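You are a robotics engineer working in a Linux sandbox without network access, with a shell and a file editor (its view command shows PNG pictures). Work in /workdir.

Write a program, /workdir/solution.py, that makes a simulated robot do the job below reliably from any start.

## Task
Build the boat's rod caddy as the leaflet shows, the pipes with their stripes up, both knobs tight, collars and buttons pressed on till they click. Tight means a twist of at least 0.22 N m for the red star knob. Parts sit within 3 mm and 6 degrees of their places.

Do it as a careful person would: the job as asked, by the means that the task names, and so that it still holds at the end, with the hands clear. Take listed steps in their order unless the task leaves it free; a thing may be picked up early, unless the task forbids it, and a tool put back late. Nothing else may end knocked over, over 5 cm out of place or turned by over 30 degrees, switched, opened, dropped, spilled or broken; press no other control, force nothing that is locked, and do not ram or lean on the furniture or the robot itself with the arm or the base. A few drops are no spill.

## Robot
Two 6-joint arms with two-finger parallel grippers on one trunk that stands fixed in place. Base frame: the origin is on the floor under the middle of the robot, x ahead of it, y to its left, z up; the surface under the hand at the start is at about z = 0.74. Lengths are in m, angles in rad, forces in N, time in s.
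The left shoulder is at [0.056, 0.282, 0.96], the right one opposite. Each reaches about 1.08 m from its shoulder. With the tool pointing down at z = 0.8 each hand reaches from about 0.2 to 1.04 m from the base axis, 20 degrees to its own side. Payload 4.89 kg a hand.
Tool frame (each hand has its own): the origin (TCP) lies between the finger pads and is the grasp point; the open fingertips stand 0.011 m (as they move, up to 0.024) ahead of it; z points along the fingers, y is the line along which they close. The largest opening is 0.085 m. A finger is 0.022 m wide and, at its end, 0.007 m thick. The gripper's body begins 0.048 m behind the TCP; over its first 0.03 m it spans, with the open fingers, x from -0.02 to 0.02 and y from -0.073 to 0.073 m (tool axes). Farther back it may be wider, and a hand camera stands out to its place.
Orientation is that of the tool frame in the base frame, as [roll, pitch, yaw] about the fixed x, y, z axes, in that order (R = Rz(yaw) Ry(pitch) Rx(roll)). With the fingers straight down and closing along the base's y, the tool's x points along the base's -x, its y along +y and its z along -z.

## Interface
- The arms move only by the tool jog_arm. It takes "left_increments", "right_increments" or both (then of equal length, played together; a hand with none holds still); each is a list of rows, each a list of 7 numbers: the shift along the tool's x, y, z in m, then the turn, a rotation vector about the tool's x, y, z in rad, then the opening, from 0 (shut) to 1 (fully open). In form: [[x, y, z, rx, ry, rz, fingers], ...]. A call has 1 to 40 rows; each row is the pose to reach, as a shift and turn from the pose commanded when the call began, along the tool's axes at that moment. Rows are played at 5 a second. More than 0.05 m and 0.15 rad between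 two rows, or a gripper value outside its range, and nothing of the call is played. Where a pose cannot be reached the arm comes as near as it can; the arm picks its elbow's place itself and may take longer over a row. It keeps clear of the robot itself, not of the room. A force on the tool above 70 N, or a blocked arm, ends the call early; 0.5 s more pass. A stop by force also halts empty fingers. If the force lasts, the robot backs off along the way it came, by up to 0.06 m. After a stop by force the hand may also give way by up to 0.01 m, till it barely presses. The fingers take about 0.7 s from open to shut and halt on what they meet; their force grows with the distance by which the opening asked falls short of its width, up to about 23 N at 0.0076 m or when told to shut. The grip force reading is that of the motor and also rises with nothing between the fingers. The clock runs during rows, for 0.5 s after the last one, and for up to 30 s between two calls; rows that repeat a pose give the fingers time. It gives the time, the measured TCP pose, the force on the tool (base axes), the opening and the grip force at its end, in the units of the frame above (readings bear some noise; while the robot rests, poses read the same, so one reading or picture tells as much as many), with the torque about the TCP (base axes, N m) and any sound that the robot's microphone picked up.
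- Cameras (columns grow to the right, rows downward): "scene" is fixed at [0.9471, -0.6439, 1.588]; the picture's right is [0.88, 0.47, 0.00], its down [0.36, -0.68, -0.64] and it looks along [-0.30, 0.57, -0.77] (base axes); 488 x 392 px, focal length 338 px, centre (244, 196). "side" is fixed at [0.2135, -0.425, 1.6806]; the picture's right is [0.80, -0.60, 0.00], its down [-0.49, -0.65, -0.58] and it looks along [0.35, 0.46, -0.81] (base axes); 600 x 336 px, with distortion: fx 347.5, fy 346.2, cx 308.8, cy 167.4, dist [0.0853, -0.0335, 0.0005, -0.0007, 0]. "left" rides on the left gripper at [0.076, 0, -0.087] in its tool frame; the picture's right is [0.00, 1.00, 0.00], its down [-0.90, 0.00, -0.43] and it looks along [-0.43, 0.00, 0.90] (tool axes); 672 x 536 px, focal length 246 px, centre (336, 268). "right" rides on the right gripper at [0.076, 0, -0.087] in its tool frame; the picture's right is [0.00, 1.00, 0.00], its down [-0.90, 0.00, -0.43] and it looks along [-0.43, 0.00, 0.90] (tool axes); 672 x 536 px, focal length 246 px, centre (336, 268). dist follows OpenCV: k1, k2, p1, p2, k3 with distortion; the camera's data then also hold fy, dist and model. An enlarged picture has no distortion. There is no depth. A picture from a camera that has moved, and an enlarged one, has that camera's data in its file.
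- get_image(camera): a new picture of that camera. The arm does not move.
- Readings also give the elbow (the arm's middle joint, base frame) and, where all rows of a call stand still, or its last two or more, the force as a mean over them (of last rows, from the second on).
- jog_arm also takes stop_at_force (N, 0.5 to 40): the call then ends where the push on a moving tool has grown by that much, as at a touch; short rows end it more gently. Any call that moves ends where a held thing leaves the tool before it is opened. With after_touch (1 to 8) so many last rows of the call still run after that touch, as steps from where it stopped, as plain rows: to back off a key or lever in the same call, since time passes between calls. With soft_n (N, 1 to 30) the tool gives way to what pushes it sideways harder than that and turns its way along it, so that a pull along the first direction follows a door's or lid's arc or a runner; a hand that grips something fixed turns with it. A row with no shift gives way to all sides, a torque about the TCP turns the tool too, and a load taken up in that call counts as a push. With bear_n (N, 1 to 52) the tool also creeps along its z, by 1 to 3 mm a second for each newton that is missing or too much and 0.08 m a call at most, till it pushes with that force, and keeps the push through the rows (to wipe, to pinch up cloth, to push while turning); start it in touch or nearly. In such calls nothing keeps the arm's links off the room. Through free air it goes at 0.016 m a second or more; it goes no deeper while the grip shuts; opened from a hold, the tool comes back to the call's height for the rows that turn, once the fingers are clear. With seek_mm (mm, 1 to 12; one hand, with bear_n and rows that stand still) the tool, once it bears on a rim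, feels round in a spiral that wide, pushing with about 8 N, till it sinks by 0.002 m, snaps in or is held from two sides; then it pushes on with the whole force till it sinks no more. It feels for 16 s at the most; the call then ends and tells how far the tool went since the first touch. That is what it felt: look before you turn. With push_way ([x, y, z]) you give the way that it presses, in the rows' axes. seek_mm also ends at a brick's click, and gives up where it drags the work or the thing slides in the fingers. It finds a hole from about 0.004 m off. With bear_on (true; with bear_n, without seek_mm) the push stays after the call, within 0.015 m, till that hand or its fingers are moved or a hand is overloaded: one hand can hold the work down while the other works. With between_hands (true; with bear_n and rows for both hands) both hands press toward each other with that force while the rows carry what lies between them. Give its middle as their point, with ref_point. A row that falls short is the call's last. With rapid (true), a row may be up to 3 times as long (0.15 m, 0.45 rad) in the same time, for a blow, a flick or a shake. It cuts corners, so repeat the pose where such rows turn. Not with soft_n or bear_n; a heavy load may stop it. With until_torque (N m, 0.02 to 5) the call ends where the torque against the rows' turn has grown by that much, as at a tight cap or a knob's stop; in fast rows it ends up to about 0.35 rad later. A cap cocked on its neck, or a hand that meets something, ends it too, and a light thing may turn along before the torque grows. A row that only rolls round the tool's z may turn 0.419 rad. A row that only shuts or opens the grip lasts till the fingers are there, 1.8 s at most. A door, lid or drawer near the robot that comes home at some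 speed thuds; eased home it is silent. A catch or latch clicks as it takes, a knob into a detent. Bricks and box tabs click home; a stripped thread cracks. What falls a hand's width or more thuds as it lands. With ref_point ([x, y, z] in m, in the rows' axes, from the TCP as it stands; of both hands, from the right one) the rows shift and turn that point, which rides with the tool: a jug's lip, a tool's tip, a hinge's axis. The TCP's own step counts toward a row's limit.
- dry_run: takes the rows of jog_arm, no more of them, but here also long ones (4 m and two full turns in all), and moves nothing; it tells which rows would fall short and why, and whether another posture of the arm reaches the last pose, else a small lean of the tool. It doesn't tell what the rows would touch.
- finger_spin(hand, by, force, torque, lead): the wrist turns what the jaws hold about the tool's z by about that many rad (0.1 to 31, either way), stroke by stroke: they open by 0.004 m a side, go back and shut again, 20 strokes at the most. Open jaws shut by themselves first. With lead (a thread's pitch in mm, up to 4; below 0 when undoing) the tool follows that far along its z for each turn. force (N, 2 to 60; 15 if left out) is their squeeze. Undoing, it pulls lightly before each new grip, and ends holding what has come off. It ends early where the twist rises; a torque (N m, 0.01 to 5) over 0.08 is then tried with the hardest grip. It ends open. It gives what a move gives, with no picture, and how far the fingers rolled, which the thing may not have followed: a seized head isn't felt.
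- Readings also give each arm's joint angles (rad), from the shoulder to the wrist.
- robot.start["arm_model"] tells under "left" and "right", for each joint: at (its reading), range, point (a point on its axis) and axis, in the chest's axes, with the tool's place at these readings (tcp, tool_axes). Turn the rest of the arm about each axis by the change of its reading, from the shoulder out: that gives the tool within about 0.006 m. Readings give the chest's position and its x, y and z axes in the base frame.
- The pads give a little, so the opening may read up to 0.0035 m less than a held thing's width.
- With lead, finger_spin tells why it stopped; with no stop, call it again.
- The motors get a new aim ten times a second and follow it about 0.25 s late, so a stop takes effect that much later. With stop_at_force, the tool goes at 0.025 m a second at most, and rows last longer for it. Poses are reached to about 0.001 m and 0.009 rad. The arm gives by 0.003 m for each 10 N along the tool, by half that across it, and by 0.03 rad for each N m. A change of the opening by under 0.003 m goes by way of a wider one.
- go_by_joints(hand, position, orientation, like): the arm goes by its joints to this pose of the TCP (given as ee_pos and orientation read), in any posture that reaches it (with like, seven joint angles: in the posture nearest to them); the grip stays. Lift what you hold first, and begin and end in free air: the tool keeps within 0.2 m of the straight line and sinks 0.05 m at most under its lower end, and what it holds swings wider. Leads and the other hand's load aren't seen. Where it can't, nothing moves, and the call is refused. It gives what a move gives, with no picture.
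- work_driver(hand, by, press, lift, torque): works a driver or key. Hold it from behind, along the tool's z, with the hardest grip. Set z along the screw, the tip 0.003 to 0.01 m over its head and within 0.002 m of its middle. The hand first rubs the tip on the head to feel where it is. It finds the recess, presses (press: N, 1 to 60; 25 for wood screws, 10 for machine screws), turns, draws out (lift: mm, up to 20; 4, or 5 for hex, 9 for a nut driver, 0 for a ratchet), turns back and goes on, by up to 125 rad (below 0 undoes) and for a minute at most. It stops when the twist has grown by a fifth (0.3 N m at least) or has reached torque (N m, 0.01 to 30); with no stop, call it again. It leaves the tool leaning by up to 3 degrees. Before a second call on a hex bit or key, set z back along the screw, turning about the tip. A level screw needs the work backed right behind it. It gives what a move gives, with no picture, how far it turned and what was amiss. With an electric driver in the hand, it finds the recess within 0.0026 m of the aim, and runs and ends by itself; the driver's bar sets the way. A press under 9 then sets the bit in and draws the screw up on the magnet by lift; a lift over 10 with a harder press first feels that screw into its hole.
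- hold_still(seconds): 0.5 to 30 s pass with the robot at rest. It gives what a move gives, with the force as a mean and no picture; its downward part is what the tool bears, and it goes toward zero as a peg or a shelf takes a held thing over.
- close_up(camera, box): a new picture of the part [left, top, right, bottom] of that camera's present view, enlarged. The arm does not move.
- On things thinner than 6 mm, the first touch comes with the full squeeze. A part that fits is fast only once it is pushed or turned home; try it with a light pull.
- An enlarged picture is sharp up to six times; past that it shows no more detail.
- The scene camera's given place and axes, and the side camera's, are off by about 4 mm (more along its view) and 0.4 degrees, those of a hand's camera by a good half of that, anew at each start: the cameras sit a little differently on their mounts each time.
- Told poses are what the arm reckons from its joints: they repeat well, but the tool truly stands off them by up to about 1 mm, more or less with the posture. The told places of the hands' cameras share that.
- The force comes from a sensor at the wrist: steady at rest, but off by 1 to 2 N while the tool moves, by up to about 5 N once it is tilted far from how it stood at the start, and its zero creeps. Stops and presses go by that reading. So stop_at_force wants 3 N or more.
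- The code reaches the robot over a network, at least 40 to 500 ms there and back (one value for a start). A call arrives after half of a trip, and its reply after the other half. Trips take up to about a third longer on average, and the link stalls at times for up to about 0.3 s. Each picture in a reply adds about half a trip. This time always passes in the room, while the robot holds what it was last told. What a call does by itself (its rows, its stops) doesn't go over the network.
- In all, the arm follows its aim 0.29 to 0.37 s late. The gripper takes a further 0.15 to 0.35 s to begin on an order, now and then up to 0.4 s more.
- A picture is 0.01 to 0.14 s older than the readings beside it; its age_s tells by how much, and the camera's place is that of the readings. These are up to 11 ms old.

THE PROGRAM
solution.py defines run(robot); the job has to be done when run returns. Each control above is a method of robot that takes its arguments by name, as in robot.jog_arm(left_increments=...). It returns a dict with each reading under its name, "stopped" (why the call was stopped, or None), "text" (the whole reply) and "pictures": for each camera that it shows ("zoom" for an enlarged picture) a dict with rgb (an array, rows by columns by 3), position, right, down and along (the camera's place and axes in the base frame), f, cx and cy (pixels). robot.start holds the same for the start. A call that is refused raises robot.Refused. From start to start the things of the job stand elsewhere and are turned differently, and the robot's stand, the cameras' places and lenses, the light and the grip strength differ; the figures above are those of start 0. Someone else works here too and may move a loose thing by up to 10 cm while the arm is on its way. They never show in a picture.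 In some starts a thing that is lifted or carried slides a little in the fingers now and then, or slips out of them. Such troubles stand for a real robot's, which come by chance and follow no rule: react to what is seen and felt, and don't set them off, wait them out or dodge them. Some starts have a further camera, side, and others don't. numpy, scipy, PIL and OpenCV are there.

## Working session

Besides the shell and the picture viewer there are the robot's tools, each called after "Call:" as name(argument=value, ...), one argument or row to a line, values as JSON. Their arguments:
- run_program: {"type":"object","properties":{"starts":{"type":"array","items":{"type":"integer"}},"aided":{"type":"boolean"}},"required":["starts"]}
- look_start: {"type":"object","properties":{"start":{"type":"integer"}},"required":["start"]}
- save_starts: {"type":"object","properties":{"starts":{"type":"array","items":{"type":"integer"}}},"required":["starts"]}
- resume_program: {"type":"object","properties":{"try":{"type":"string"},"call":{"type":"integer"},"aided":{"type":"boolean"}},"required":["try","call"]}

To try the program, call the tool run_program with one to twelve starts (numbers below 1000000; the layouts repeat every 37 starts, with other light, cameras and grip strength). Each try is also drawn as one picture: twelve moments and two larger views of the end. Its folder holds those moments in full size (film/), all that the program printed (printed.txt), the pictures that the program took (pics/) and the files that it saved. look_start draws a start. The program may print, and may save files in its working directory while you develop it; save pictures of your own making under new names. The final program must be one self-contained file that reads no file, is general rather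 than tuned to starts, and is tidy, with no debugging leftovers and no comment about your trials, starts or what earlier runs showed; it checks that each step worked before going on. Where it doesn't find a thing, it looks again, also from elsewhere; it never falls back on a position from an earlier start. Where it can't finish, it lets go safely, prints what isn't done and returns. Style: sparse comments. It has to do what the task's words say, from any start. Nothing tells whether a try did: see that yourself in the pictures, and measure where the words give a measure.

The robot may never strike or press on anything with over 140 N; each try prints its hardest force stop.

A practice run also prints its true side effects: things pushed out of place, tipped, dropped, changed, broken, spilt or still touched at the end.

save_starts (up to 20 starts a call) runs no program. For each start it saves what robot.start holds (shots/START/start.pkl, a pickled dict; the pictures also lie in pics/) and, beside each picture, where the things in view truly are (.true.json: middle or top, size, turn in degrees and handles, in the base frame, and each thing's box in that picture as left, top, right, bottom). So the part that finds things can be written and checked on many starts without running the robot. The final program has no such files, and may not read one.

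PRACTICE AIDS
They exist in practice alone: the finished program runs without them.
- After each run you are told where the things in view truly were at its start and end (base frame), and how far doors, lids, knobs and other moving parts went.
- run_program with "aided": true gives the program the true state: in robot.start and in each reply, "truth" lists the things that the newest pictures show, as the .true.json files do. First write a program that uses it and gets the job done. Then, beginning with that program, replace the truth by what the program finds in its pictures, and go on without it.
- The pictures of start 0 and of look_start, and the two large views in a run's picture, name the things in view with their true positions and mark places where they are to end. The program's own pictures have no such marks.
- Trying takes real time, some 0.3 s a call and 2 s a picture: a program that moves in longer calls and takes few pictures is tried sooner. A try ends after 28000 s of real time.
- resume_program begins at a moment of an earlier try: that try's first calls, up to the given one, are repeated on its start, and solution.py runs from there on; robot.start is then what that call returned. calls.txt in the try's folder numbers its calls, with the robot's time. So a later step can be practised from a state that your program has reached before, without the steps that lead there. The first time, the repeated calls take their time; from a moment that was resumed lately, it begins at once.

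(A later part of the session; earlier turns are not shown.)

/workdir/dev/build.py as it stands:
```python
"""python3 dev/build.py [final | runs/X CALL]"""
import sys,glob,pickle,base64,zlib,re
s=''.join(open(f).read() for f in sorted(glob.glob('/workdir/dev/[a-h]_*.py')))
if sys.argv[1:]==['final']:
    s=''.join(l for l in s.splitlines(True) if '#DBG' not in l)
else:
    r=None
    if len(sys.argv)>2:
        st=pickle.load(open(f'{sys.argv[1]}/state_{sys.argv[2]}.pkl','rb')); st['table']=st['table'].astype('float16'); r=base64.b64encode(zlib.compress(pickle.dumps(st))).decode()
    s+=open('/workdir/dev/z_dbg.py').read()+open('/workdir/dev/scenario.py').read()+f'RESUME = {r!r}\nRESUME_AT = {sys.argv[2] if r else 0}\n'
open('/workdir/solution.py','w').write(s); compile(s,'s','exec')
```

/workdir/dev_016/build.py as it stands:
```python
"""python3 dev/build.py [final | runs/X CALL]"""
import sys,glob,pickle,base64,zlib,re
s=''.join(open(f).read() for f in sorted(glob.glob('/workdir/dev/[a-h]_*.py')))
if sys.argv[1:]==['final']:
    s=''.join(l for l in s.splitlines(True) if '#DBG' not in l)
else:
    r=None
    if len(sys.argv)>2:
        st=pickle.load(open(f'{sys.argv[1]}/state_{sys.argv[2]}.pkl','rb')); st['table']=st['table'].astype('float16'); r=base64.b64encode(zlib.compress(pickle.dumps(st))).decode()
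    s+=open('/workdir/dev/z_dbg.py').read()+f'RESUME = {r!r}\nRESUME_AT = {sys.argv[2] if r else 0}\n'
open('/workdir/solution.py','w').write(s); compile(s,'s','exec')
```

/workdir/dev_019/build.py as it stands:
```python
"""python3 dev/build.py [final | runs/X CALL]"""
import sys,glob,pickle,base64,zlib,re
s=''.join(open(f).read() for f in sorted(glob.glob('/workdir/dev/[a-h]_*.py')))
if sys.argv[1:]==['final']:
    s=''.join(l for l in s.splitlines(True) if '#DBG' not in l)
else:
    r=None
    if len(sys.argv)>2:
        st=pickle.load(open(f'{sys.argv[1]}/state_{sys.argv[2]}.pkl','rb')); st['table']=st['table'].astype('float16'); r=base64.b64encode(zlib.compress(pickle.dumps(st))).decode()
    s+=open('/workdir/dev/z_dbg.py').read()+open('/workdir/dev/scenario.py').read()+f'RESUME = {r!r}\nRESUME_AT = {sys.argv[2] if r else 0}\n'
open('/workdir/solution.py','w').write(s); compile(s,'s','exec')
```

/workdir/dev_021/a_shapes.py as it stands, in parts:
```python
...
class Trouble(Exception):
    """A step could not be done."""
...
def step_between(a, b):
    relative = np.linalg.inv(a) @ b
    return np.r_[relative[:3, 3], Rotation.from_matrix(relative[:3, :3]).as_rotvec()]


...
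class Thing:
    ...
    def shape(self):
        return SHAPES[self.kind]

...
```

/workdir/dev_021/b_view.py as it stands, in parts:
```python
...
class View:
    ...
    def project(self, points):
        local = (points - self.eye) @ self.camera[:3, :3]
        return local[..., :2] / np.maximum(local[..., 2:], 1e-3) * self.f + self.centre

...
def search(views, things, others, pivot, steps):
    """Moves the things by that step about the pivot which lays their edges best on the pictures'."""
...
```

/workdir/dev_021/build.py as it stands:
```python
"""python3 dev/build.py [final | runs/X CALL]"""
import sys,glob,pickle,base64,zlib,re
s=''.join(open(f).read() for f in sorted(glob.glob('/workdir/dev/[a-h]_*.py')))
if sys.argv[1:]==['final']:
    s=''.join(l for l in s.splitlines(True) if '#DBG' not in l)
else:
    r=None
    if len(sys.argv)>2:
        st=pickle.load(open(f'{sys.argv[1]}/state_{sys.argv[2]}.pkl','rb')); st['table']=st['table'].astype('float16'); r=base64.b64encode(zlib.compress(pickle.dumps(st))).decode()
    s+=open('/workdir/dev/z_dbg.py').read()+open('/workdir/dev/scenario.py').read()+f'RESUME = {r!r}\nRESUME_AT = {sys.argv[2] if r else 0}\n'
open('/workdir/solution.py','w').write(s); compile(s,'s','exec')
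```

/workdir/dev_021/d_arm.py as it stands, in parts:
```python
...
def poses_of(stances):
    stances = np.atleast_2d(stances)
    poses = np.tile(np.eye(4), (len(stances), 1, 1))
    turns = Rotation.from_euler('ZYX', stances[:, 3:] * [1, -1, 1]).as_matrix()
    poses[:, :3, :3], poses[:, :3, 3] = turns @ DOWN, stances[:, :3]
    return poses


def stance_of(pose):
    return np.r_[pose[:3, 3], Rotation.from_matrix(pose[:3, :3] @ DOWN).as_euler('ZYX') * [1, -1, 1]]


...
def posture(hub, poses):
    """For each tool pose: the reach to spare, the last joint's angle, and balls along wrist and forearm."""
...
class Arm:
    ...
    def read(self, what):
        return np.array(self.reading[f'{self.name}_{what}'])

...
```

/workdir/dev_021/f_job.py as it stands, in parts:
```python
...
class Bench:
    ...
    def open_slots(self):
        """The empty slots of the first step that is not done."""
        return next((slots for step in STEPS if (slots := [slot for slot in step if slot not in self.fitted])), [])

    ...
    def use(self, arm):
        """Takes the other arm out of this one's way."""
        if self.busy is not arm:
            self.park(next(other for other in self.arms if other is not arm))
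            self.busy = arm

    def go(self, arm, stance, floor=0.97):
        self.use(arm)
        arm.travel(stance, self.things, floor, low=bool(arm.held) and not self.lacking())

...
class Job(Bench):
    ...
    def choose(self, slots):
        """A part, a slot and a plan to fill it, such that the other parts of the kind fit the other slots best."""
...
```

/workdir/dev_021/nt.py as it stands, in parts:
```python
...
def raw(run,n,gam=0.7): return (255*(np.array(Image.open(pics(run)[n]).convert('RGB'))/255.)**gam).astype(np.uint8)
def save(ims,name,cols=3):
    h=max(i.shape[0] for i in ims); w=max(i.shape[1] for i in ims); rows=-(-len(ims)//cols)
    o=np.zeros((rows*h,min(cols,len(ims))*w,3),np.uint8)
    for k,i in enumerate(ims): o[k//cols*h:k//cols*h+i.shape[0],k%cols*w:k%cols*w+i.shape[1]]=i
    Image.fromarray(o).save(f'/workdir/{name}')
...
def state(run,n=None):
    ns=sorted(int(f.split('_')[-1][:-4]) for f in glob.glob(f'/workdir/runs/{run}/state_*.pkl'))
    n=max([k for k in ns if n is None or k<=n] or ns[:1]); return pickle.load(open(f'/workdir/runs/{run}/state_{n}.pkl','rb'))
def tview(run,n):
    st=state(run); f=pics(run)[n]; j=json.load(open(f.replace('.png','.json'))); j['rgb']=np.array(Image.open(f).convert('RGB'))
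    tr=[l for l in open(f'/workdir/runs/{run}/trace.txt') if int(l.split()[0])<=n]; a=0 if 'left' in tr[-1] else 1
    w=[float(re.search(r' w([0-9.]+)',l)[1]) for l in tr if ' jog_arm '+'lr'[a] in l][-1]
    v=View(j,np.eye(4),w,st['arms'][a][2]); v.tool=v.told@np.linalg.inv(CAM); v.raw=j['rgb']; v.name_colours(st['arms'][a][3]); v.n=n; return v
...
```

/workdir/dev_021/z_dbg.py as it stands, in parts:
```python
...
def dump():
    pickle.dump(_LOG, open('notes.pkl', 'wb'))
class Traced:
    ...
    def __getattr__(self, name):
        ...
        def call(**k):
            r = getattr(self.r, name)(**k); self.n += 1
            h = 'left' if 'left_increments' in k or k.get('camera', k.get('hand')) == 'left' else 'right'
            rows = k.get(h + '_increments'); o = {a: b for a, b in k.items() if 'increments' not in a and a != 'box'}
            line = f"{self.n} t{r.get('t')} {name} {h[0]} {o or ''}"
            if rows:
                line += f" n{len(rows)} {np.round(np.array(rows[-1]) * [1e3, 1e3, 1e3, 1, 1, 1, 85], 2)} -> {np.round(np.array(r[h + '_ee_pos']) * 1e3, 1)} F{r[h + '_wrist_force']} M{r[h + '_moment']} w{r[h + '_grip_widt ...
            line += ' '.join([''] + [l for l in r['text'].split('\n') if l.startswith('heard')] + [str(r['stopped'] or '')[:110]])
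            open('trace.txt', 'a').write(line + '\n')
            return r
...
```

```bash
cd /workdir; cat dev/a_shapes.py dev/b_view.py
```

```text
"""Builds the rod caddy: buttons, cups, posts, yoke, knobs, sheath, lure cup, pipes, collars."""
import itertools
from collections import namedtuple
from functools import lru_cache

import cv2
import numpy as np
from scipy.optimize import least_squares
from scipy.spatial import ConvexHull
from scipy.spatial.transform import Rotation

TABLE = 0.74
MM = 0.001
WIDEST = 0.085
UP = np.array([0.0, 0.0, 1.0])
DOWN = np.diag([-1.0, 1.0, -1.0])


class Trouble(Exception):
    """A step could not be done."""


class Surprise(Trouble):
    """The table does not look as it did."""


# ---------------------------------------------------------------- poses

def frame(position=(0, 0, 0), rotation=np.eye(3)):
    pose = np.eye(4)
    pose[:3, :3], pose[:3, 3] = rotation, position
    return pose


def upright(x, y, z, yaw=0.0):
    return frame((x, y, z), Rotation.from_euler('z', yaw).as_matrix())


def apply(pose, points):
    return points @ pose[:3, :3].T + pose[:3, 3]


def shifted(pose, by):
    return frame(pose[:3, 3] + by, pose[:3, :3])


def nudged(pose, step):
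    """The pose moved by a shift and a rotation vector in its own axes."""
    return pose @ frame(step[:3], Rotation.from_rotvec(step[3:]).as_matrix())


def spun(pose, turn):
    return pose @ upright(0, 0, 0, turn)


def step_between(a, b):
    relative = np.linalg.inv(a) @ b
    return np.r_[relative[:3, 3], Rotation.from_matrix(relative[:3, :3]).as_rotvec()]


def heading(pose):
    return np.arctan2(-pose[0, 1], pose[1, 1])


def wrap(angle, period=2 * np.pi):
    return (angle + period / 2) % period - period / 2


def apart(a, b):
    return np.linalg.norm(a[:2, 3] - b[:2, 3])


# ---------------------------------------------------------------- shapes (given in mm)

def ring(r, z, x=0, y=0, lobes=0):
    a = np.linspace(0, 2 * np.pi, 40, endpoint=False)
    r = r + lobes * np.cos(5 * a)
    return np.c_[x + r * np.cos(a), y + r * np.sin(a), np.full(len(a), z)] * MM


def oblong(half_x, half_y, z, y=0, corner=0):
    a = np.linspace(0, np.pi / 2, 4 if corner else 1)
    points = [(sx * (half_x - corner) + corner * np.cos(t + k * np.pi / 2),
               y + sy * (half_y - corner) + corner * np.sin(t + k * np.pi / 2), z)
              for k, (sx, sy) in enumerate(((1, 1), (-1, 1), (-1, -1), (1, -1))) for t in a]
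    return np.array(points) * MM


def lathe(*profile, x=0, y=0):
    return np.vstack([ring(r, z, x, y) for r, z in profile])


def slab(half_x, half_y, low, high, corner=0):
    return np.vstack([oblong(half_x, half_y, z, corner=corner) for z in (low, high)])


def block(xs, ys, zs):
    return np.array(list(itertools.product(xs, ys, zs))) * MM


def around(points, margin, pitch):
    """Points at even steps round the outline that the points have from above, set out by the margin."""
    corners = points[ConvexHull(points[:, :2]).vertices, :2]
    sides = np.roll(corners, -1, 0) - corners
    lengths = np.linalg.norm(sides, axis=1)
    count = max(int(lengths.sum() / pitch), 10)
    way = (np.arange(count) + 0.5) / count * lengths.sum()
    k = np.searchsorted(np.cumsum(lengths), way)
    along = sides[k] / lengths[k, None]
    return corners[k] + along * (way - (np.cumsum(lengths) - lengths)[k])[:, None] + margin * along[:, ::-1] * [1, -1]


def layers(outline, heights):
    return np.array([(x, y, z) for z in heights for x, y in outline])


class Shape:
    """Convex solids, and closed lines drawn on them. A flat thing is seen by its lines alone."""

    def __init__(self, colours, solids, lines=(), flat=False):
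        self.colours, self.solids, self.lines = colours.split(), solids, lines
        self.outlined = () if flat else solids
        self.planes = [np.unique(ConvexHull(s).equations.round(6), axis=0) for s in solids]
        self.points = np.vstack(solids)
        self.height = self.points[:, 2].max()
        self.radius = np.hypot(*self.points[:, :2].T).max()
        skin = []
        for solid in solids[:1] if flat else solids:
            low, high = solid[:, 2].min(), solid[:, 2].max()
            heights = [high] if flat else np.arange(high - MM, low + 4 * MM, -0.022)
            skin.append(layers(around(solid, -3.5 * MM, 0.02), heights))
        self.skin = np.vstack(skin)
        centres = layers(around(self.points, -4 * MM, 0.014), np.arange(6 * MM, self.height, 0.012))
        self.balls = np.c_[centres, np.full(len(centres), 6 * MM)]


SOCKETS = (125, 50, -25)
PINS = [(-43, 87.5), (-43, 12.5), (-43, -62.5)]
STUDS = (200, -200)
SHEATH_HOLE, LURE_HOLE, WEB = -80, -135, 12.5
PIPE_FOOT, BASE_TOP, PIN_TOP, YOKE_SEAT, YOKE_TOP, STUD_TOP = 14.5, 22, 32, 107, 119, 130

SHAPES = {
    'button': Shape('yellow', [lathe((6.5, 0), (6.5, 11)), lathe((10, 11), (10, 16.8), (8.8, 18))]),
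    'cup': Shape('blue', [lathe((24.5, 0), (24.7, 28))], [ring(24.7, 28), ring(22.5, 28)]),
    'post': Shape('black gloom shade pale', [lathe((12, 0), (12, 85))], [ring(12, 85), ring(4.4, 85)]),
    'knob': Shape('red', [lathe((17.5, 0), (17.5, 15))],
                  [ring(16.7, 15.4, lobes=1.7), ring(8.5, 15.7), ring(5, 15.7)], flat=True),
    'sheath': Shape('green', [slab(19, 12, 0, 66), slab(23, 15.8, 66, 80)],
                    [oblong(23, 15.8, 80), oblong(16, 9, 80)]),
    'lure': Shape('orange', [lathe((21, 0), (21, 61)), lathe((26.1, 61), (26.1, 73))],
                  [ring(26.1, 73), ring(18, 73)]),
    'pipe': Shape('pale', [lathe((20.2, 0), (21.05, 1), (21.05, 164))],
                  [ring(21.05, 164), ring(17.5, 164.3), ring(21.05, 130), ring(21.05, 136)]),
    'collar': Shape('black gloom shade', [lathe((24.25, 0), (24.25, 15.5)), lathe((24.25, 15.5), (27.9, 27))],
                    [ring(27.9, 27), ring(25.3, 27)]),
    'yoke': Shape('pale', [slab(29, 220, 0, 12, corner=10)],
                  [oblong(29, 220, 12, corner=10), oblong(19.5, 12.5, 12, y=SHEATH_HOLE)]
                  + [ring(21.45, 12, y=y) for y in SOCKETS + (LURE_HOLE,)]
                  + [ring(4.3, 12, y=y) for y in STUDS], flat=True),
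    'base': Shape('pale', [slab(56, 230, 0, BASE_TOP, corner=12)]
                  + [lathe((4, BASE_TOP), (4, STUD_TOP), y=y) for y in STUDS],
                  [oblong(56, 230, BASE_TOP, corner=12)]
                  + [ring(24.8, BASE_TOP, y=y) for y in SOCKETS], flat=True),
    'leaflet': Shape('pale', [slab(148.5, 210, 0, 7),
                              np.vstack([oblong(148.5, 210, 0), block((-62,), (-210, 210), (-143,))])],
                     [oblong(148.5, 210, 7)], flat=True),
}


def fingertip(opening):
    """How far the fingertips stand ahead of the TCP."""
    return np.sqrt(0.0575 ** 2 - (opening / 2 - 0.0055) ** 2) - 0.033


@lru_cache(maxsize=None)
def hand_shape(opening_mm):
    """What of a hand its camera sees."""
    inner, tip = opening_mm / 2, fingertip(opening_mm * MM) / MM
    solids = [block((-20, 20), (-38, 38), (-52, -80))]
    for s in (1, -1):
        joint = block((-18, 18), (s * (inner + 1), s * (inner + 34)), (tip - 46, tip - 58))
        solids += [block((-11, 11), (s * inner, s * (inner + 7.5)), (tip, tip - 38)),
                   block((-11, 11), (s * (inner + 4), s * (inner + 13.5)), (tip - 6, tip - 46)),
                   np.vstack([block((-14, 14), (s * (inner + 4), s * (inner + 16)), (tip - 30,)), joint]),
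                   np.vstack([joint, block((-20, 20), (s * 6, s * (64 + 0.11 * opening_mm)), (-58, -92))])]
    return Shape('black', solids)


def hand_balls(opening):
    """Balls (x, y, z, radius) that fill a hand."""
    inner, tip = opening / MM / 2, fingertip(opening) / MM
    balls = [(0, 0, -68, 24), (0, 0, -125, 44), (0, 0, -165, 46), (0, 0, -205, 50),
             (-42, 0, -102, 28), (80, 0, -99, 28), (55, 0, -112, 20)]
    for s in (1, -1):
        balls += [(x, s * (inner + 3.7), tip - 3, 3.8) for x in (-8, 0, 8)]
        balls += [(x, s * (inner + 7), tip - z, 7) for x in (-6, 6) for z in (12, 22, 32)]
        balls += [(0, s * (inner + 16), tip - 52, 21), (0, s * 22, -68, 24), (0, s * (46 + inner / 5), -70, 24)]
    return np.array(balls) * MM


class Thing:
    def __init__(self, kind, pose):
        self.kind, self.pose = kind, pose

    @property
    def shape(self):
        return SHAPES[self.kind]

    def points(self):
        return apply(self.pose, self.shape.points)


# ---------------------------------------------------------------- pictures

COLOURS = {'table': (0, -0.01, -0.01), 'shade': (-0.05, -0.05, -0.16), 'gloom': (-0.02, 0.09, -0.17),
           'pale': (-0.14, 0.05, 0.03), 'black': (-0.12, 0.13, -0.17), 'blue': (-0.32, 0.35, -0.08),
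           'green': (-0.47, -0.15, -0.06), 'yellow': (-0.03, -0.45, 0.05), 'orange': (0.38, -0.26, -0.06),
           'red': (0.4, 0.03, -0.02)}
EDGE_CONTRAST = 0.4


def numbered(colours):
    return [[*COLOURS, 'edge', 'any'].index(colour) for colour in colours]


def hidden(eye, points, shape, pose, margin):
    """Which points the shape, grown by the margin, hides from the eye."""
    inverse = np.linalg.inv(pose)
    eye = apply(inverse, eye)
    rays = apply(inverse, points) - eye
    covered = np.zeros(len(points), bool)
    for planes in shape.planes:
        gap = margin - planes[:, :3] @ eye - planes[:, 3]
        rate = rays @ planes[:, :3].T
        t = gap / np.where(abs(rate) < 1e-9, 1e-9, rate)
        enter = np.where(rate < -1e-9, t, 0).max(1)
        leave = np.where(rate < -1e-9, 1, t).min(1)
        covered |= np.maximum(enter, 0) < np.minimum(leave, 1)
    return covered


class View:
    """A hand camera's picture with the pose and opening of that hand."""

    def __init__(self, picture, tool, opening, mount=np.zeros(6)):
        self.rgb = cv2.GaussianBlur(picture['rgb'].astype(np.float32), (0, 0), 0.8)
        self.size = np.array(self.rgb.shape[1::-1])
        self.root = np.sqrt(self.rgb + 4)
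        self.edgy = cv2.morphologyEx(self.root, cv2.MORPH_GRADIENT, np.ones((5, 5))).max(2) > 3 * EDGE_CONTRAST
        axes = Rotation.from_matrix(np.array([picture[k] for k in ('right', 'down', 'along')]).T)
        self.told = frame(picture['position'], axes.as_matrix())
        self.f, self.centre = picture['f'], np.array([picture['cx'], picture['cy']]) - 0.5
        self.tool, self.hand = tool, hand_shape(round(opening / MM))
        self.remount(mount)

    def name_colours(self, table):
        """Gives each pixel the nearest of the colours, which are reckoned from the table's."""
        red, green, blue = np.log((self.rgb + 4) / (table + 4)).transpose(2, 0, 1)
        dark = np.maximum(-green, 0)
        tint = np.dstack([red - green - 0.08 * dark, blue - green - 0.22 * dark, 0.2 * green])
        self.colours = np.argmin([((tint - c) ** 2).sum(2) for c in COLOURS.values()], 0).astype(np.uint8)

    def colours_at(self, points):
        column, row = np.clip(self.project(points).round(), 0, self.size - 1).astype(int).T
        return self.colours[row, column]

    def remount(self, mount):
        self.camera = nudged(self.told, mount)
        self.eye = self.camera[:3, 3]

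    def project(self, points):
        local = (points - self.eye) @ self.camera[:3, :3]
        return local[..., :2] / np.maximum(local[..., 2:], 1e-3) * self.f + self.centre

    def inside(self, pixels, border=2):
        return np.all((pixels > border) & (pixels < self.size - 1 - border), -1)

    def sample(self, image, pixels):
        flat = pixels.reshape(-1, pixels.shape[-2], 2).astype(np.float32)
        values = cv2.remap(image, flat, None, cv2.INTER_LINEAR, borderMode=cv2.BORDER_REPLICATE)
        return values.reshape(pixels.shape[:-1] + image.shape[2:])

    def sees(self, points, others, margin=0.3 * MM):
        seen = self.inside(self.project(points), 6) & ~hidden(self.eye, points, self.hand, self.tool, MM)
        pixels = self.project(points)
        for other in others if seen.any() else ():
            box = self.project(other.points())
            slack = 4 + 5000 * margin
            behind = seen & np.all((pixels > box.min(0) - slack) & (pixels < box.max(0) + slack), 1)
            if behind.any():
                seen[behind] = ~hidden(self.eye, points[behind], other.shape, other.pose, margin)
        return seen

    def edges(self, thing, others):
        """Points on the thing's visible edges, and the edges' normals in the picture."""
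        shape, loops = thing.shape, list(thing.shape.lines)
        for solid in shape.outlined:
            pixels = self.project(apply(thing.pose, solid)).astype(np.float32)
            loops.append(solid[cv2.convexHull(pixels, returnPoints=False)[:, 0]])
        a, b = np.vstack(loops), np.vstack([np.roll(loop, -1, 0) for loop in loops])
        run = self.project(apply(thing.pose, b)) - self.project(apply(thing.pose, a))
        length = np.maximum(np.linalg.norm(run, axis=1), 1e-6)
        count = np.clip(length // 6, 1, 100).astype(int)
        edge = np.repeat(np.arange(len(a)), count)
        along = np.concatenate([(np.arange(n) + 0.5) / n for n in count])
        points = apply(thing.pose, a[edge] + (b - a)[edge] * along[:, None])
        normals = (run[:, ::-1] * [1, -1] / length[:, None])[edge]
        seen = self.sees(points, [other for other in others if other is not thing])
        seen[seen] = ~hidden(self.eye, points[seen], shape, thing.pose, -0.15 * MM)
        return points[seen], normals[seen]

    def contrast(self, pixels, normals):
        step = self.sample(self.root, pixels + normals) - self.sample(self.root, pixels - normals)
        return np.linalg.norm(step, axis=-1)

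    def nearest_edges(self, pixels, normals, reach):
        """How far along each normal the best edge lies, and whether there is one."""
        t = np.arange(-reach - 0.5, reach + 0.6, 0.5)
        strength = self.contrast(pixels[:, None] + normals[:, None] * t[:, None], normals[:, None])
        left, middle, right = strength[:, :-2], strength[:, 1:-1], strength[:, 2:]
        peaks = np.where((middle >= left) & (middle >= right), middle, 0)
        best = np.argmax(np.sqrt(peaks) * np.exp(-0.5 * (t[1:-1] / reach) ** 2), 1)
        pick = np.arange(len(pixels)), best
        bend = np.minimum(left[pick] - 2 * middle[pick] + right[pick], -1e-6)
        offset = t[1:-1][best] + 0.25 * (left[pick] - right[pick]) / bend
        return offset, peaks[pick] > EDGE_CONTRAST


def match_edges(view, things, others, reach):
    """Edge points of the things with the picture's lines that they belong on, and how many were sought."""
    points, normals = map(np.vstack, zip(*(view.edges(thing, others) for thing in things)))
    if len(points) == 0:
        return points, normals, np.zeros(0), 0
    pixels = view.project(points)
    offset, found = view.nearest_edges(pixels, normals, reach)
    level = (pixels * normals).sum(1) + offset
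    return points[found], normals[found], level[found], len(points)


def misfit(view, match, move):
    points, normals, level, _ = match
    return (view.project(apply(move, points)) * normals).sum(1) - level


def softened(errors, scale):
    return np.sign(errors) * scale * np.sqrt(np.log1p((errors / scale) ** 2))


def move_about(pivot, step):
    return nudged(pivot, step) @ np.linalg.inv(pivot)


def grid(x=None, y=None, z=None, roll=None, pitch=None, yaw=None):
    """All steps within the given (extent, pitch) of each freedom."""
    ticks = [np.arange(-round(a[0] / a[1]), round(a[0] / a[1]) + 1) * a[1] if a else [0.0]
             for a in (x, y, z, roll, pitch, yaw)]
    return np.array(list(itertools.product(*ticks)))


def search(views, things, others, pivot, steps):
    """Moves the things by that step about the pivot which lays their edges best on the pictures'."""
    turns = Rotation.from_rotvec(steps[:, 3:]).as_matrix()
    score = np.zeros(len(steps))
    for view in views:
        points, normals = map(np.vstack, zip(*(view.edges(thing, others) for thing in things)))
        every = len(points) // 120 + 1
        local, normals = apply(np.linalg.inv(pivot), points[::every]), normals[::every]
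        if len(local):
            moved = apply(pivot, local @ turns.transpose(0, 2, 1) + steps[:, None, :3])
            score += every * np.sqrt(np.minimum(view.contrast(view.project(moved), 1.5 * normals), 3)).sum(1)
    move = move_about(pivot, steps[np.argmax(score)])
    for thing in things:
        thing.pose = move @ thing.pose


def refine(views, things, others, pivot, spread, reaches=(3, 2, 1.5)):
    """Fits the things as one body to the edges, each freedom about the pivot held back by its spread.
    Returns the share of their visible edges that match."""
    starts, spread = [thing.pose for thing in things], np.asarray(spread, float)
    free, x = np.diag(spread)[spread > 0], np.zeros(np.count_nonzero(spread))
    for reach in reaches:
        matches = [match_edges(view, things, others, reach) for view in views]
        back = np.linalg.inv(move_about(pivot, x @ free))

        def errors(x):
            move = move_about(pivot, x @ free) @ back
            return np.concatenate([misfit(view, match, move) for view, match in zip(views, matches)])

        x = least_squares(lambda x: np.r_[softened(errors(x), reach / 3), x], x, max_nfev=8).x
        for thing, start in zip(things, starts):
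            thing.pose = move_about(pivot, x @ free) @ start
    return np.sum(abs(errors(x)) < 1.2) / max(20, sum(match[3] for match in matches))


def colour_share(views, thing, others, least=0.5):
    """How much of the thing's visible skin has its colour; None if too little is visible."""
    points, others = apply(thing.pose, thing.shape.skin), [other for other in others if other is not thing]
    colours = np.concatenate([view.colours_at(points[view.sees(points, others)]) for view in views])
    if len(colours) < max(least * len(points), 5):
        return None
    return np.isin(colours, numbered(thing.shape.colours)).mean()
```

```bash
cd /workdir; cat > /tmp/v.py <<'E'
exec(open('/workdir/dev/nt.py').read())
run='021_start52'
ims=[]
st=state(run,99)
cup=[Thing(*t) for t in st['things'] if t[0]=='cup'][-1]
print(cup.pose)
for n in (93,95,104,106):
    try:
        v=tview(run,n)
    except Exception as e: print(n,e); continue
    c=v.project(np.array([[.706,-.037,.755]]))[0]; print(n,c)
    im=raw(run,n)
    x,y=np.clip(c,60,np.array(im.shape[1::-1])-60).astype(int)
    ims.append(cv2.resize(im[y-60:y+60,x-60:x+60],(300,300),interpolation=cv2.INTER_CUBIC))
save(ims,'m.png',4)
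E
python3 /tmp/v.py
```

```text
[[-0.    1.    0.    0.71]
 [ 1.    0.   -0.   -0.04]
 [-0.    0.   -1.    0.77]
 [ 0.    0.    0.    1.  ]]
93 [241.77 287.25]
95 [209.77 215.08]
104 [317.25 407.39]
106 [280.34 218.23]
```

View /workdir/m.png

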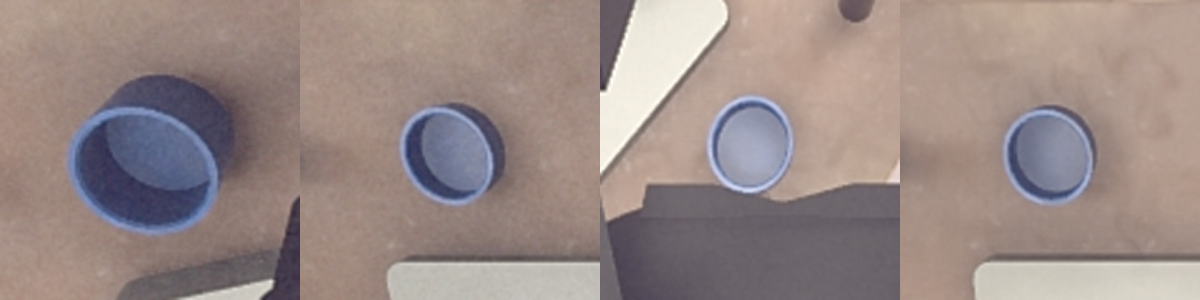

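```bash
cd /workdir; cat > dev/scenario.py <<'E'
def scenario(job):
    part, slot, plan = job.choose(job.open_slots())
    play = Arm.play
    def told(arm, poses, **o):
        rows = [[*step_between(arm.aim, p).tolist(), 0.5] for p in poses[:40]]
        d = arm.robot.dry_run(**{f'{arm.name}_increments': rows})['text']
        ok = play(arm, poses, **o)
        if not ok:
            print('DRY', d[:900]); print('TEXT', arm.reading['text'][:1500]); print('wanted', stance_of(poses[-1]), 'got', stance_of(arm.pose), posture(arm.hub, np.array(poses))[:2]); print([stance_of(p) for p in poses[-4:]])
            raise SystemExit
        return ok
    Arm.play = told
E
python3 dev/build.py runs/021_start52 99
```

```text
(no output)
```

Call:
resume_program(
  try="021_start52",
  call=99,
)

```text
start 52: the program crashed; ended at 230 s after 1 calls; force stops 0; side effects: none; picture: runs/022_start52/film.png
truly, at the start (base frame, m): blue butt cup middle [0.693, 0.051, 0.754], turned 140.0 degrees; white rod pipe middle [0.724, 0.531, 0.822], turned -10.0 degrees; blue butt cup middle [0.93, -0.26, 0.754], turned -6.0 degrees; white rod pipe middle [0.709, 0.609, 0.822], turned 101.0 degrees; blue butt cup middle [0.728, -0.217, 0.754], turned 45.0 degrees; white rod pipe middle [0.999, 0.548, 0.822], turned -50.0 degrees; black post middle [0.706, -0.147, 0.782], turned -6.0 degrees; black post middle [0.891, -0.179, 0.782], turned -6.0 degrees; holed yoke board middle [0.939, 0.153, 0.746], turned -87.0 degrees; green pliers sheath middle [0.826, -0.152, 0.78], turned -165.0 degrees; orange lure cup middle [0.739, -0.337, 0.776], turned 50.0 degrees; flared collar middle [0.686, 0.34, 0.753], turned -78.0 degrees; yellow leash button middle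 [0.778, 0.473, 0.749], turned -65.0 degrees; flared collar middle [0.925, 0.485, 0.753], turned 0.0 degrees; yellow leash button middle [1.008, 0.057, 0.749], turned 86.0 degrees; flared collar middle [0.843, 0.453, 0.753], turned -122.0 degrees
truly, at the end (base frame, m): blue butt cup middle [0.706, -0.037, 0.754], turned 149.0 degrees; white rod pipe middle [0.724, 0.531, 0.822], turned -10.0 degrees; blue butt cup middle [0.93, -0.26, 0.754], turned -6.0 degrees; white rod pipe middle [0.709, 0.609, 0.822], turned 101.0 degrees; blue butt cup middle [0.728, -0.217, 0.754], turned 45.0 degrees; white rod pipe middle [0.999, 0.548, 0.822], turned -50.0 degrees; black post middle [0.706, -0.147, 0.782], turned -6.0 degrees; black post middle [0.891, -0.179, 0.782], turned -6.0 degrees; holed yoke board middle [0.939, 0.153, 0.746], turned -87.0 degrees; green pliers sheath middle [0.826, -0.152, 0.78], turned -165.0 degrees; orange lure cup middle [0.739, -0.337, 0.776], turned 50.0 degrees; flared collar middle [0.686, 0.34, 0.753], turned -78.0 degrees; yellow leash button middle [0.777, 0.229, 0.772], turned 115.0 degrees; flared collar middle [0.925, 0.485, 0.753], turned 0.0 degrees; yellow leash button middle [0.777, 0.154, 0.771], turned 70.0 degrees; flared collar middle [0.843, 0.453, 0.753], turned -122.0 degrees
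Traceback (most recent call last):
  File "solution.py", line 1666, in run
    job.build()
    ~~~~~~~~~^^
  File "solution.py", line 1623, in build
    self.make_way(part, slot)
    ~~~~~~~~~~~~~^^^^^^^^^^^^
  File "solution.py", line 1365, in make_way
    if self.pick(plan):
       ~~~~~~~~~^^^^^^
  File "solution.py", line 1385, in pick
    self.use(arm)
    ~~~~~~~~^^^^^
  File "solution.py", line 1131, in use
    self.park(next(other for other in self.arms if other is not arm))
    ~~~~~~~~~^^^^^^^^^^^^^^^^^^^^^^^^^^^^^^^^^^^^^^^^^^^^^^^^^^^^^^^^
  File "solution.py", line 1126, in park
    arm.travel([0.45, 0.58 * arm.side, 1.15, 0, 0, 0], self.things, 1.1)
    ~~~~~~~~~~^^^^^^^^^^^^^^^^^^^^^^^^^^^^^^^^^^^^^^^^^^^^^^^^^^^^^^^^^^
  File "solution.py", line 925, in travel
    if not self.play(poses + poses[-1:]) or wary and not self.creep(poses_of(goal)[0]):
           ~~~~~~~~~^^^^^^^^^^^^^^^^^^^^
  File "solution.py", line 1724, in told
    d = arm.robot.dry_run(**{f'{arm.name}_increments': rows})['text']
        ~~~~~~~~~~~~~~~~~^^^^^^^^^^^^^^^^^^^^^^^^^^^^^^^^^^^^
  File "solution.py", line 1714, in call
    line += f" n{len(rows)} {np.round(np.array(rows[-1]) * [1e3, 1e3, 1e3, 1, 1, 1, 85], 2)} -> {np.round(np.array(r[h + '_ee_pos']) * 1e3, 1)} F{r[h + '_wrist_force']} M{r[h + '_moment']} w{r[h + '_grip_width']} g{r[h + '_grasp_force']}"
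                                                                                                                   ~^^^^^^^^^^^^^^^
KeyError: 'left_ee_pos'
```

```bash
cd /workdir; sed -i "s/            if rows:/            if rows and name == 'jog_arm':/" dev/z_dbg.py; sed -i "s/raise SystemExit/raise Trouble('x') if setattr(job, 'troubles', 9) is None else 0/" dev/scenario.py; python3 dev/build.py runs/021_start52 99
```

```text
(no output)
```

Call:
resume_program(
  try="021_start52",
  call=99,
)

```text
start 52: the program ran to its end; ended at 250 s after 11 calls; force stops 0; side effects: none; picture: runs/023_start52/film.png
truly, at the start (base frame, m): blue butt cup middle [0.693, 0.051, 0.754], turned 140.0 degrees; white rod pipe middle [0.724, 0.531, 0.822], turned -10.0 degrees; blue butt cup middle [0.93, -0.26, 0.754], turned -6.0 degrees; white rod pipe middle [0.709, 0.609, 0.822], turned 101.0 degrees; blue butt cup middle [0.728, -0.217, 0.754], turned 45.0 degrees; white rod pipe middle [0.999, 0.548, 0.822], turned -50.0 degrees; black post middle [0.706, -0.147, 0.782], turned -6.0 degrees; black post middle [0.891, -0.179, 0.782], turned -6.0 degrees; holed yoke board middle [0.939, 0.153, 0.746], turned -87.0 degrees; green pliers sheath middle [0.826, -0.152, 0.78], turned -165.0 degrees; orange lure cup middle [0.739, -0.337, 0.776], turned 50.0 degrees; flared collar middle [0.686, 0.34, 0.753], turned -78.0 degrees; yellow leash button middle [0.778, 0.473, 0.749], turned -65.0 degrees; flared collar middle [0.925, 0.485, 0.753], turned 0.0 degrees; yellow leash button middle [1.008, 0.057, 0.749], turned 86.0 degrees; flared collar middle [0.843, 0.453, 0.753], turned -122.0 degrees
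truly, at the end (base frame, m): blue butt cup middle [0.706, -0.037, 0.754], turned 149.0 degrees; white rod pipe middle [0.724, 0.531, 0.822], turned -10.0 degrees; blue butt cup middle [0.93, -0.26, 0.754], turned -6.0 degrees; white rod pipe middle [0.709, 0.609, 0.822], turned 101.0 degrees; blue butt cup middle [0.728, -0.217, 0.754], turned 45.0 degrees; white rod pipe middle [0.999, 0.548, 0.822], turned -50.0 degrees; black post middle [0.706, -0.147, 0.782], turned -6.0 degrees; black post middle [0.891, -0.179, 0.782], turned -6.0 degrees; holed yoke board middle [0.939, 0.153, 0.746], turned -87.0 degrees; green pliers sheath middle [0.826, -0.152, 0.78], turned -165.0 degrees; orange lure cup middle [0.739, -0.337, 0.776], turned 50.0 degrees; flared collar middle [0.686, 0.34, 0.753], turned -78.0 degrees; yellow leash button middle [0.777, 0.229, 0.772], turned 115.0 degrees; flared collar middle [0.925, 0.485, 0.753], turned 0.0 degrees; yellow leash button middle [0.777, 0.154, 0.771], turned 70.0 degrees; flared collar middle [0.843, 0.453, 0.753], turned -122.0 degrees
DRY right hand would fall short: row 20, 21, 22, 23 (row 20: the arm would meet the robot's body; short by 0.015 m and 0.07 rad; no clear posture reaches the last pose from here; it does with the tool turned by [0.087, -0.087, 0.227] rad about the base axes)
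TEXT t: 238.8
left_ee_pos: [0.4506, 0.5797, 1.15]
left_orientation: [3.14, 0.003, 3.138]
left_wrist_force: [0.8, 0.1, -0.5]
left_moment: [-0.01, 0.13, 0.02]
left_grip_width: 0.0848
left_grasp_force: 0.0
left_joint angles: [-0.712, -0.22, 0.0, 1.749, 1.532, 1.569, -0.716]
left_elbow: [-0.006, 0.3537, 1.375]
right_ee_pos: [0.6856, -0.0561, 0.9798]
right_orientation: [3.14, -1.042, -0.904]
right_wrist_force: [-1.1, 2.9, 1.1]
right_moment: [-0.14, 0.05, -0.07]
right_grip_width: 0.0624
right_grasp_force: 0.1
right_joint angles: [0.63, 0.691, 0.0, 1.389, 2.138, 2.611, -1.639]
right_elbow: [0.275, -0.2551, 1.2882]
right hand out of reach, approached as far as the arm can: row 20 (row 20: the arm would meet the robot's body; short by 0.015 m and 0.07 rad)
right joints allow a turn about the tool's z of: [2.269, -0.175]
chest position: [0.0, 0.0002, 0.96]
chest axes: [[1.0, 0.0, 0.0], [0.0, 1.0, 0.0], [0.0, 0.0, 1.0]]
wanted [ 0.7  -0.03  0.95  2.36 -1.1   0.  ] got [ 0.69 -0.06  0.98  2.24 -1.04  0.  ] (array([0.29, 0.29, 0.28, 0.27, 0.27, 0.26, 0.25, 0.24, 0.23, 0.22, 0.21, 0.2 , 0.2 , 0.19, 0.19, 0.18, 0.18, 0.18, 0.19, 0.19, 0.19, 0.19, 0.19]), array([-0.71, -0.72, -0.75, -0.77, -0.79, -0.81, -0.83, -0.85, -0.87, -0.9 , -0.93, -0.97, -1.01, -1.06, -1.12, -1.19, -1.28, -1.4 , -1.54, -1.73, -1.84, -1.84, -1.84]))
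[array([ 0.69, -0.04,  0.97,  2.29, -1.07, -0.  ]), array([ 0.7 , -0.03,  0.97,  2.36, -1.1 ,  0.  ]), array([ 0.7 , -0.03,  0.95,  2.36, -1.1 ,  0.  ]), array([ 0.7 , -0.03,  0.95,  2.36, -1.1 ,  0.  ])]
Stopped: x
While clearing away: the right arm finds no free way
Not done: cup at +125 mm, cup at +50 mm, cup at -25 mm, post at +200 mm, post at -200 mm, yoke at +0 mm, knob at +200 mm, knob at -200 mm, sheath at -80 mm, lure at -135 mm, pipe at +125 mm, pipe at +50 mm, pipe at -25 mm, collar at +125 mm, collar at +50 mm, collar at -25 mm
```

```bash
cd /workdir; cat > dev/scenario.py <<'E'
def scenario(job):
    import re
    rng = np.random.default_rng(1); out = []
    robot = job.arms[0].robot.r
    for arm in job.arms:
        job.use(arm)
        job.go(arm, [0.65, 0.25 * arm.side, 1.1, 0, 0, 0], 1.1)
        for k in range(450):
            at = np.r_[rng.uniform(.5, .95), arm.side * rng.uniform(-.2, .65), rng.uniform(.76, 1.0)]
            s0 = stance_of(arm.aim); yaw = rng.uniform(-3.1, 3.1)
            way = [s0 + (np.r_[at, yaw, 0, 0] - s0) * t for t in np.arange(1, 9) / 8]
            lean, bank = rng.choice([-1.15, .9]), rng.choice([0, 0, .45, -.45, .25, -.25])
            way += [np.r_[at, yaw, lean * t, bank * t] for t in np.arange(1, 29) / 28]
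            poses = poses_of(way); ok = posture(arm.hub, poses)[0] > 0
            n = np.argmin(np.r_[ok, False])
            if n < 12: continue
            rows, turn = [], np.zeros(3)
            for pose in poses[:n]:
                step = step_between(arm.aim, pose)
                if np.linalg.norm(step[3:] - turn) > np.pi: step[3:] *= 1 - 2 * np.pi / np.linalg.norm(step[3:])
                turn = step[3:]; rows.append([*step.tolist(), 0.7])
            try: text = robot.dry_run(**{f'{arm.name}_increments': rows})['text']
            except robot.Refused as e: text = 'REFUSED ' + str(e)
            out.append((arm.name, np.array(way[:n]), text))
    pickle.dump(out, open('dry.pkl', 'wb')); print(len(out))
    job.fitted.clear(); raise Trouble('x')
E
python3 dev/build.py runs/021_start52 99
```

```text
(no output)
```

Call:
resume_program(
  try="021_start52",
  call=99,
)

```text
start 52: the program ran to its end; ended at 349 s after 726 calls; force stops 0; side effects: none; picture: runs/024_start52/film.png
truly, at the start (base frame, m): blue butt cup middle [0.693, 0.051, 0.754], turned 140.0 degrees; white rod pipe middle [0.724, 0.531, 0.822], turned -10.0 degrees; blue butt cup middle [0.93, -0.26, 0.754], turned -6.0 degrees; white rod pipe middle [0.709, 0.609, 0.822], turned 101.0 degrees; blue butt cup middle [0.728, -0.217, 0.754], turned 45.0 degrees; white rod pipe middle [0.999, 0.548, 0.822], turned -50.0 degrees; black post middle [0.706, -0.147, 0.782], turned -6.0 degrees; black post middle [0.891, -0.179, 0.782], turned -6.0 degrees; holed yoke board middle [0.939, 0.153, 0.746], turned -87.0 degrees; green pliers sheath middle [0.826, -0.152, 0.78], turned -165.0 degrees; orange lure cup middle [0.739, -0.337, 0.776], turned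 50.0 degrees; flared collar middle [0.686, 0.34, 0.753], turned -78.0 degrees; yellow leash button middle [0.778, 0.473, 0.749], turned -65.0 degrees; flared collar middle [0.925, 0.485, 0.753], turned 0.0 degrees; yellow leash button middle [1.008, 0.057, 0.749], turned 86.0 degrees; flared collar middle [0.843, 0.453, 0.753], turned -122.0 degrees
truly, at the end (base frame, m): blue butt cup middle [0.706, -0.037, 0.754], turned 149.0 degrees; white rod pipe middle [0.724, 0.531, 0.822], turned -10.0 degrees; blue butt cup middle [0.93, -0.26, 0.754], turned -6.0 degrees; white rod pipe middle [0.709, 0.609, 0.822], turned 101.0 degrees; blue butt cup middle [0.728, -0.217, 0.754], turned 45.0 degrees; white rod pipe middle [0.999, 0.548, 0.822], turned -50.0 degrees; black post middle [0.706, -0.147, 0.782], turned -6.0 degrees; black post middle [0.891, -0.179, 0.782], turned -6.0 degrees; holed yoke board middle [0.939, 0.153, 0.746], turned -87.0 degrees; green pliers sheath middle [0.826, -0.152, 0.78], turned -165.0 degrees; orange lure cup middle [0.739, -0.337, 0.776], turned 50.0 degrees; flared collar middle [0.686, 0.34, 0.753], turned -78.0 degrees; yellow leash button middle [0.777, 0.229, 0.772], turned 115.0 degrees; flared collar middle [0.925, 0.485, 0.753], turned 0.0 degrees; yellow leash button middle [0.777, 0.154, 0.771], turned 70.0 degrees; flared collar middle [0.843, 0.453, 0.753], turned -122.0 degrees
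721
Stopped: x
Not done: button at +87.5 mm, button at +12.5 mm, button at -62.5 mm, cup at +125 mm, cup at +50 mm, cup at -25 mm, post at +200 mm, post at -200 mm, yoke at +0 mm, knob at +200 mm, knob at -200 mm, sheath at -80 mm, lure at -135 mm, pipe at +125 mm, pipe at +50 mm, pipe at -25 mm, collar at +125 mm, collar at +50 mm, collar at -25 mm
```

```bash
cd /workdir; cat > /tmp/d.py <<'E'
exec(open('/workdir/dev/nt.py').read())
import collections
D=pickle.load(open('/workdir/runs/024_start52/dry.pkl','rb'))
c=collections.Counter(re.sub(r'[-0-9., \[\]]+',' ',t)[:130] for _,_,t in D)
for k,v in c.most_common(12): print(v,k)
def joints(name,poses):
    hub=np.array([.06,.42*(1 if name=='left' else -1),.96])
    spare,roll,b=posture(hub,poses)
    along=poses[:,:3,2]; wrist=b[:,0,:3]; knee=b[:,3,:3]; end=b[:,6,:3]; fore=b[:,10,:3]-end; fore/=np.linalg.norm(fore,axis=1)[:,None]
    link=(knee-wrist)/.1; side=(end-knee)/.134
    return np.c_[(along*side).sum(1),(link*fore).sum(1),(along*fore).sum(1),roll,spare]
R=[]
for name,way,t in D:
    m=re.search(r'\(row (\d+): ([^;]*)',t); J=joints(name,poses_of(way))
    if m: 
        k=int(m[1])-1; R.append((name,m[2][:25],k,way[k],J[k]))
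for r in sorted(R,key=lambda r:(r[1],r[4][0]))[::max(1,len(R)//60)]: print(r[0][0],r[1],r[2],np.round(r[3],2),np.round(r[4],2))
print(len(R))
E
python3 /tmp/d.py
```

```text
694 every row is in reach
11 right hand would fall short: row (row : the arm would meet the robot's body; short by m and rad; no clear posture reaches the last
9 left hand would fall short: row (row : the arm would meet the robot's body; short by m and rad; no clear posture reaches the last 
4 right hand would fall short: row (row : joint at its end ( is at the shoulder); short by m and rad; another posture of the arm rea
3 left hand would fall short: row (row : joint at its end ( is at the shoulder); short by m and rad; another posture of the arm reac
l joint 6 at its end (1 is  7 [ 0.71  0.55  0.84 -2.97  0.    0.  ] [ 0.    0.8  -0.6  -2.91  0.25]
l joint 6 at its end (1 is  7 [0.63 0.03 0.82 2.95 0.   0.  ] [ 0.    0.8  -0.59  2.93  0.22]
l joint 6 at its end (1 is  7 [0.54 0.16 0.94 3.08 0.   0.  ] [ 0.    0.88 -0.48  2.96  0.33]
r joint 6 at its end (1 is  7 [ 0.64 -0.59  0.98  2.87  0.    0.  ] [ 0.    0.93 -0.36  2.91  0.26]
r joint 6 at its end (1 is  7 [ 0.85 -0.    0.94 -3.02  0.    0.  ] [ 0.    0.99  0.17 -2.93  0.  ]
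r joint 6 at its end (1 is  7 [ 0.51  0.12  0.78 -2.7   0.    0.  ] [ 0.    0.78 -0.63 -2.91  0.22]
r joint 6 at its end (1 is  7 [ 0.85 -0.58  0.99  2.98  0.    0.  ] [ 0.    1.   -0.05  2.93  0.07]
l the arm would meet the ro 31 [ 0.86  0.15  0.81 -2.52 -0.99 -0.39] [ 0.86  0.76 -0.33  1.98  0.09]
r the arm would meet the ro 33 [ 0.85 -0.24  0.92  2.38 -1.07  0.23] [ 0.86  0.53 -0.43 -2.16  0.15]
l the arm would meet the ro 33 [ 0.7   0.12  0.87 -2.31 -1.07  0.  ] [ 0.86  0.39 -0.47  1.95  0.24]
r the arm would meet the ro 33 [ 0.55 -0.61  0.96  1.51 -1.07  0.  ] [ 0.86  0.36 -0.47 -1.9   0.41]
l the arm would meet the ro 33 [ 0.93  0.62  0.92 -1.37 -1.07  0.23] [ 0.86  0.73 -0.34  1.86  0.07]
r the arm would meet the ro 32 [ 0.81 -0.25  0.94  2.47 -1.03  0.4 ] [ 0.87  0.71 -0.34 -2.03  0.17]
r the arm would meet the ro 33 [ 0.65 -0.06  0.83  2.93 -1.07  0.42] [ 0.87  0.14 -0.48 -2.27  0.27]
r the arm would meet the ro 32 [ 0.66 -0.48  0.87  2.   -1.03  0.4 ] [ 0.88  0.71 -0.34 -1.7   0.3 ]
r the arm would meet the ro 35 [ 0.75 -0.31  0.79  2.41 -1.15  0.25] [ 0.88 -0.1  -0.47 -2.32  0.26]
r the arm would meet the ro 33 [ 0.73 -0.38  0.77  2.41 -1.07  0.42] [ 0.88  0.09 -0.47 -2.2   0.27]
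r the arm would meet the ro 33 [ 0.71  0.02  0.86  2.56 -1.07  0.23] [ 0.88  0.78 -0.3  -1.77  0.14]
l the arm would meet the ro 33 [ 0.5   0.36  0.8  -2.12 -1.07 -0.23] [ 0.88  0.29 -0.45  1.63  0.47]
r the arm would meet the ro 33 [ 0.69 -0.41  0.93  1.41 -1.07 -0.42] [ 0.88  0.34 -0.44 -1.73  0.32]
l the arm would meet the ro 33 [ 0.58  0.33  0.81 -1.59 -1.07  0.42] [ 0.88 -0.1  -0.46  1.72  0.42]
r the arm would meet the ro 35 [ 0.83 -0.33  0.82  2.59 -1.15  0.45] [ 0.89  0.01 -0.46 -2.47  0.19]
l the arm would meet the ro 34 [ 0.62  0.13  0.77 -2.23 -1.11  0.  ] [ 0.89  0.37 -0.42  1.68  0.29]
l the arm would meet the ro 34 [ 0.89  0.17  0.76 -1.78 -1.11  0.24] [ 0.9   0.73 -0.3   1.65  0.07]
l the arm would meet the ro 34 [ 0.73  0.21  0.89 -1.78 -1.11  0.24] [ 0.9   0.65 -0.33  1.57  0.22]
l the arm would meet the ro 34 [ 0.83  0.26  0.83 -2.1  -1.11 -0.24] [ 0.9   0.87 -0.22  1.58  0.13]
r the arm would meet the ro 35 [ 0.93 -0.52  0.93  1.57 -1.15  0.  ] [ 0.91  0.96 -0.12 -1.62  0.04]
27
```

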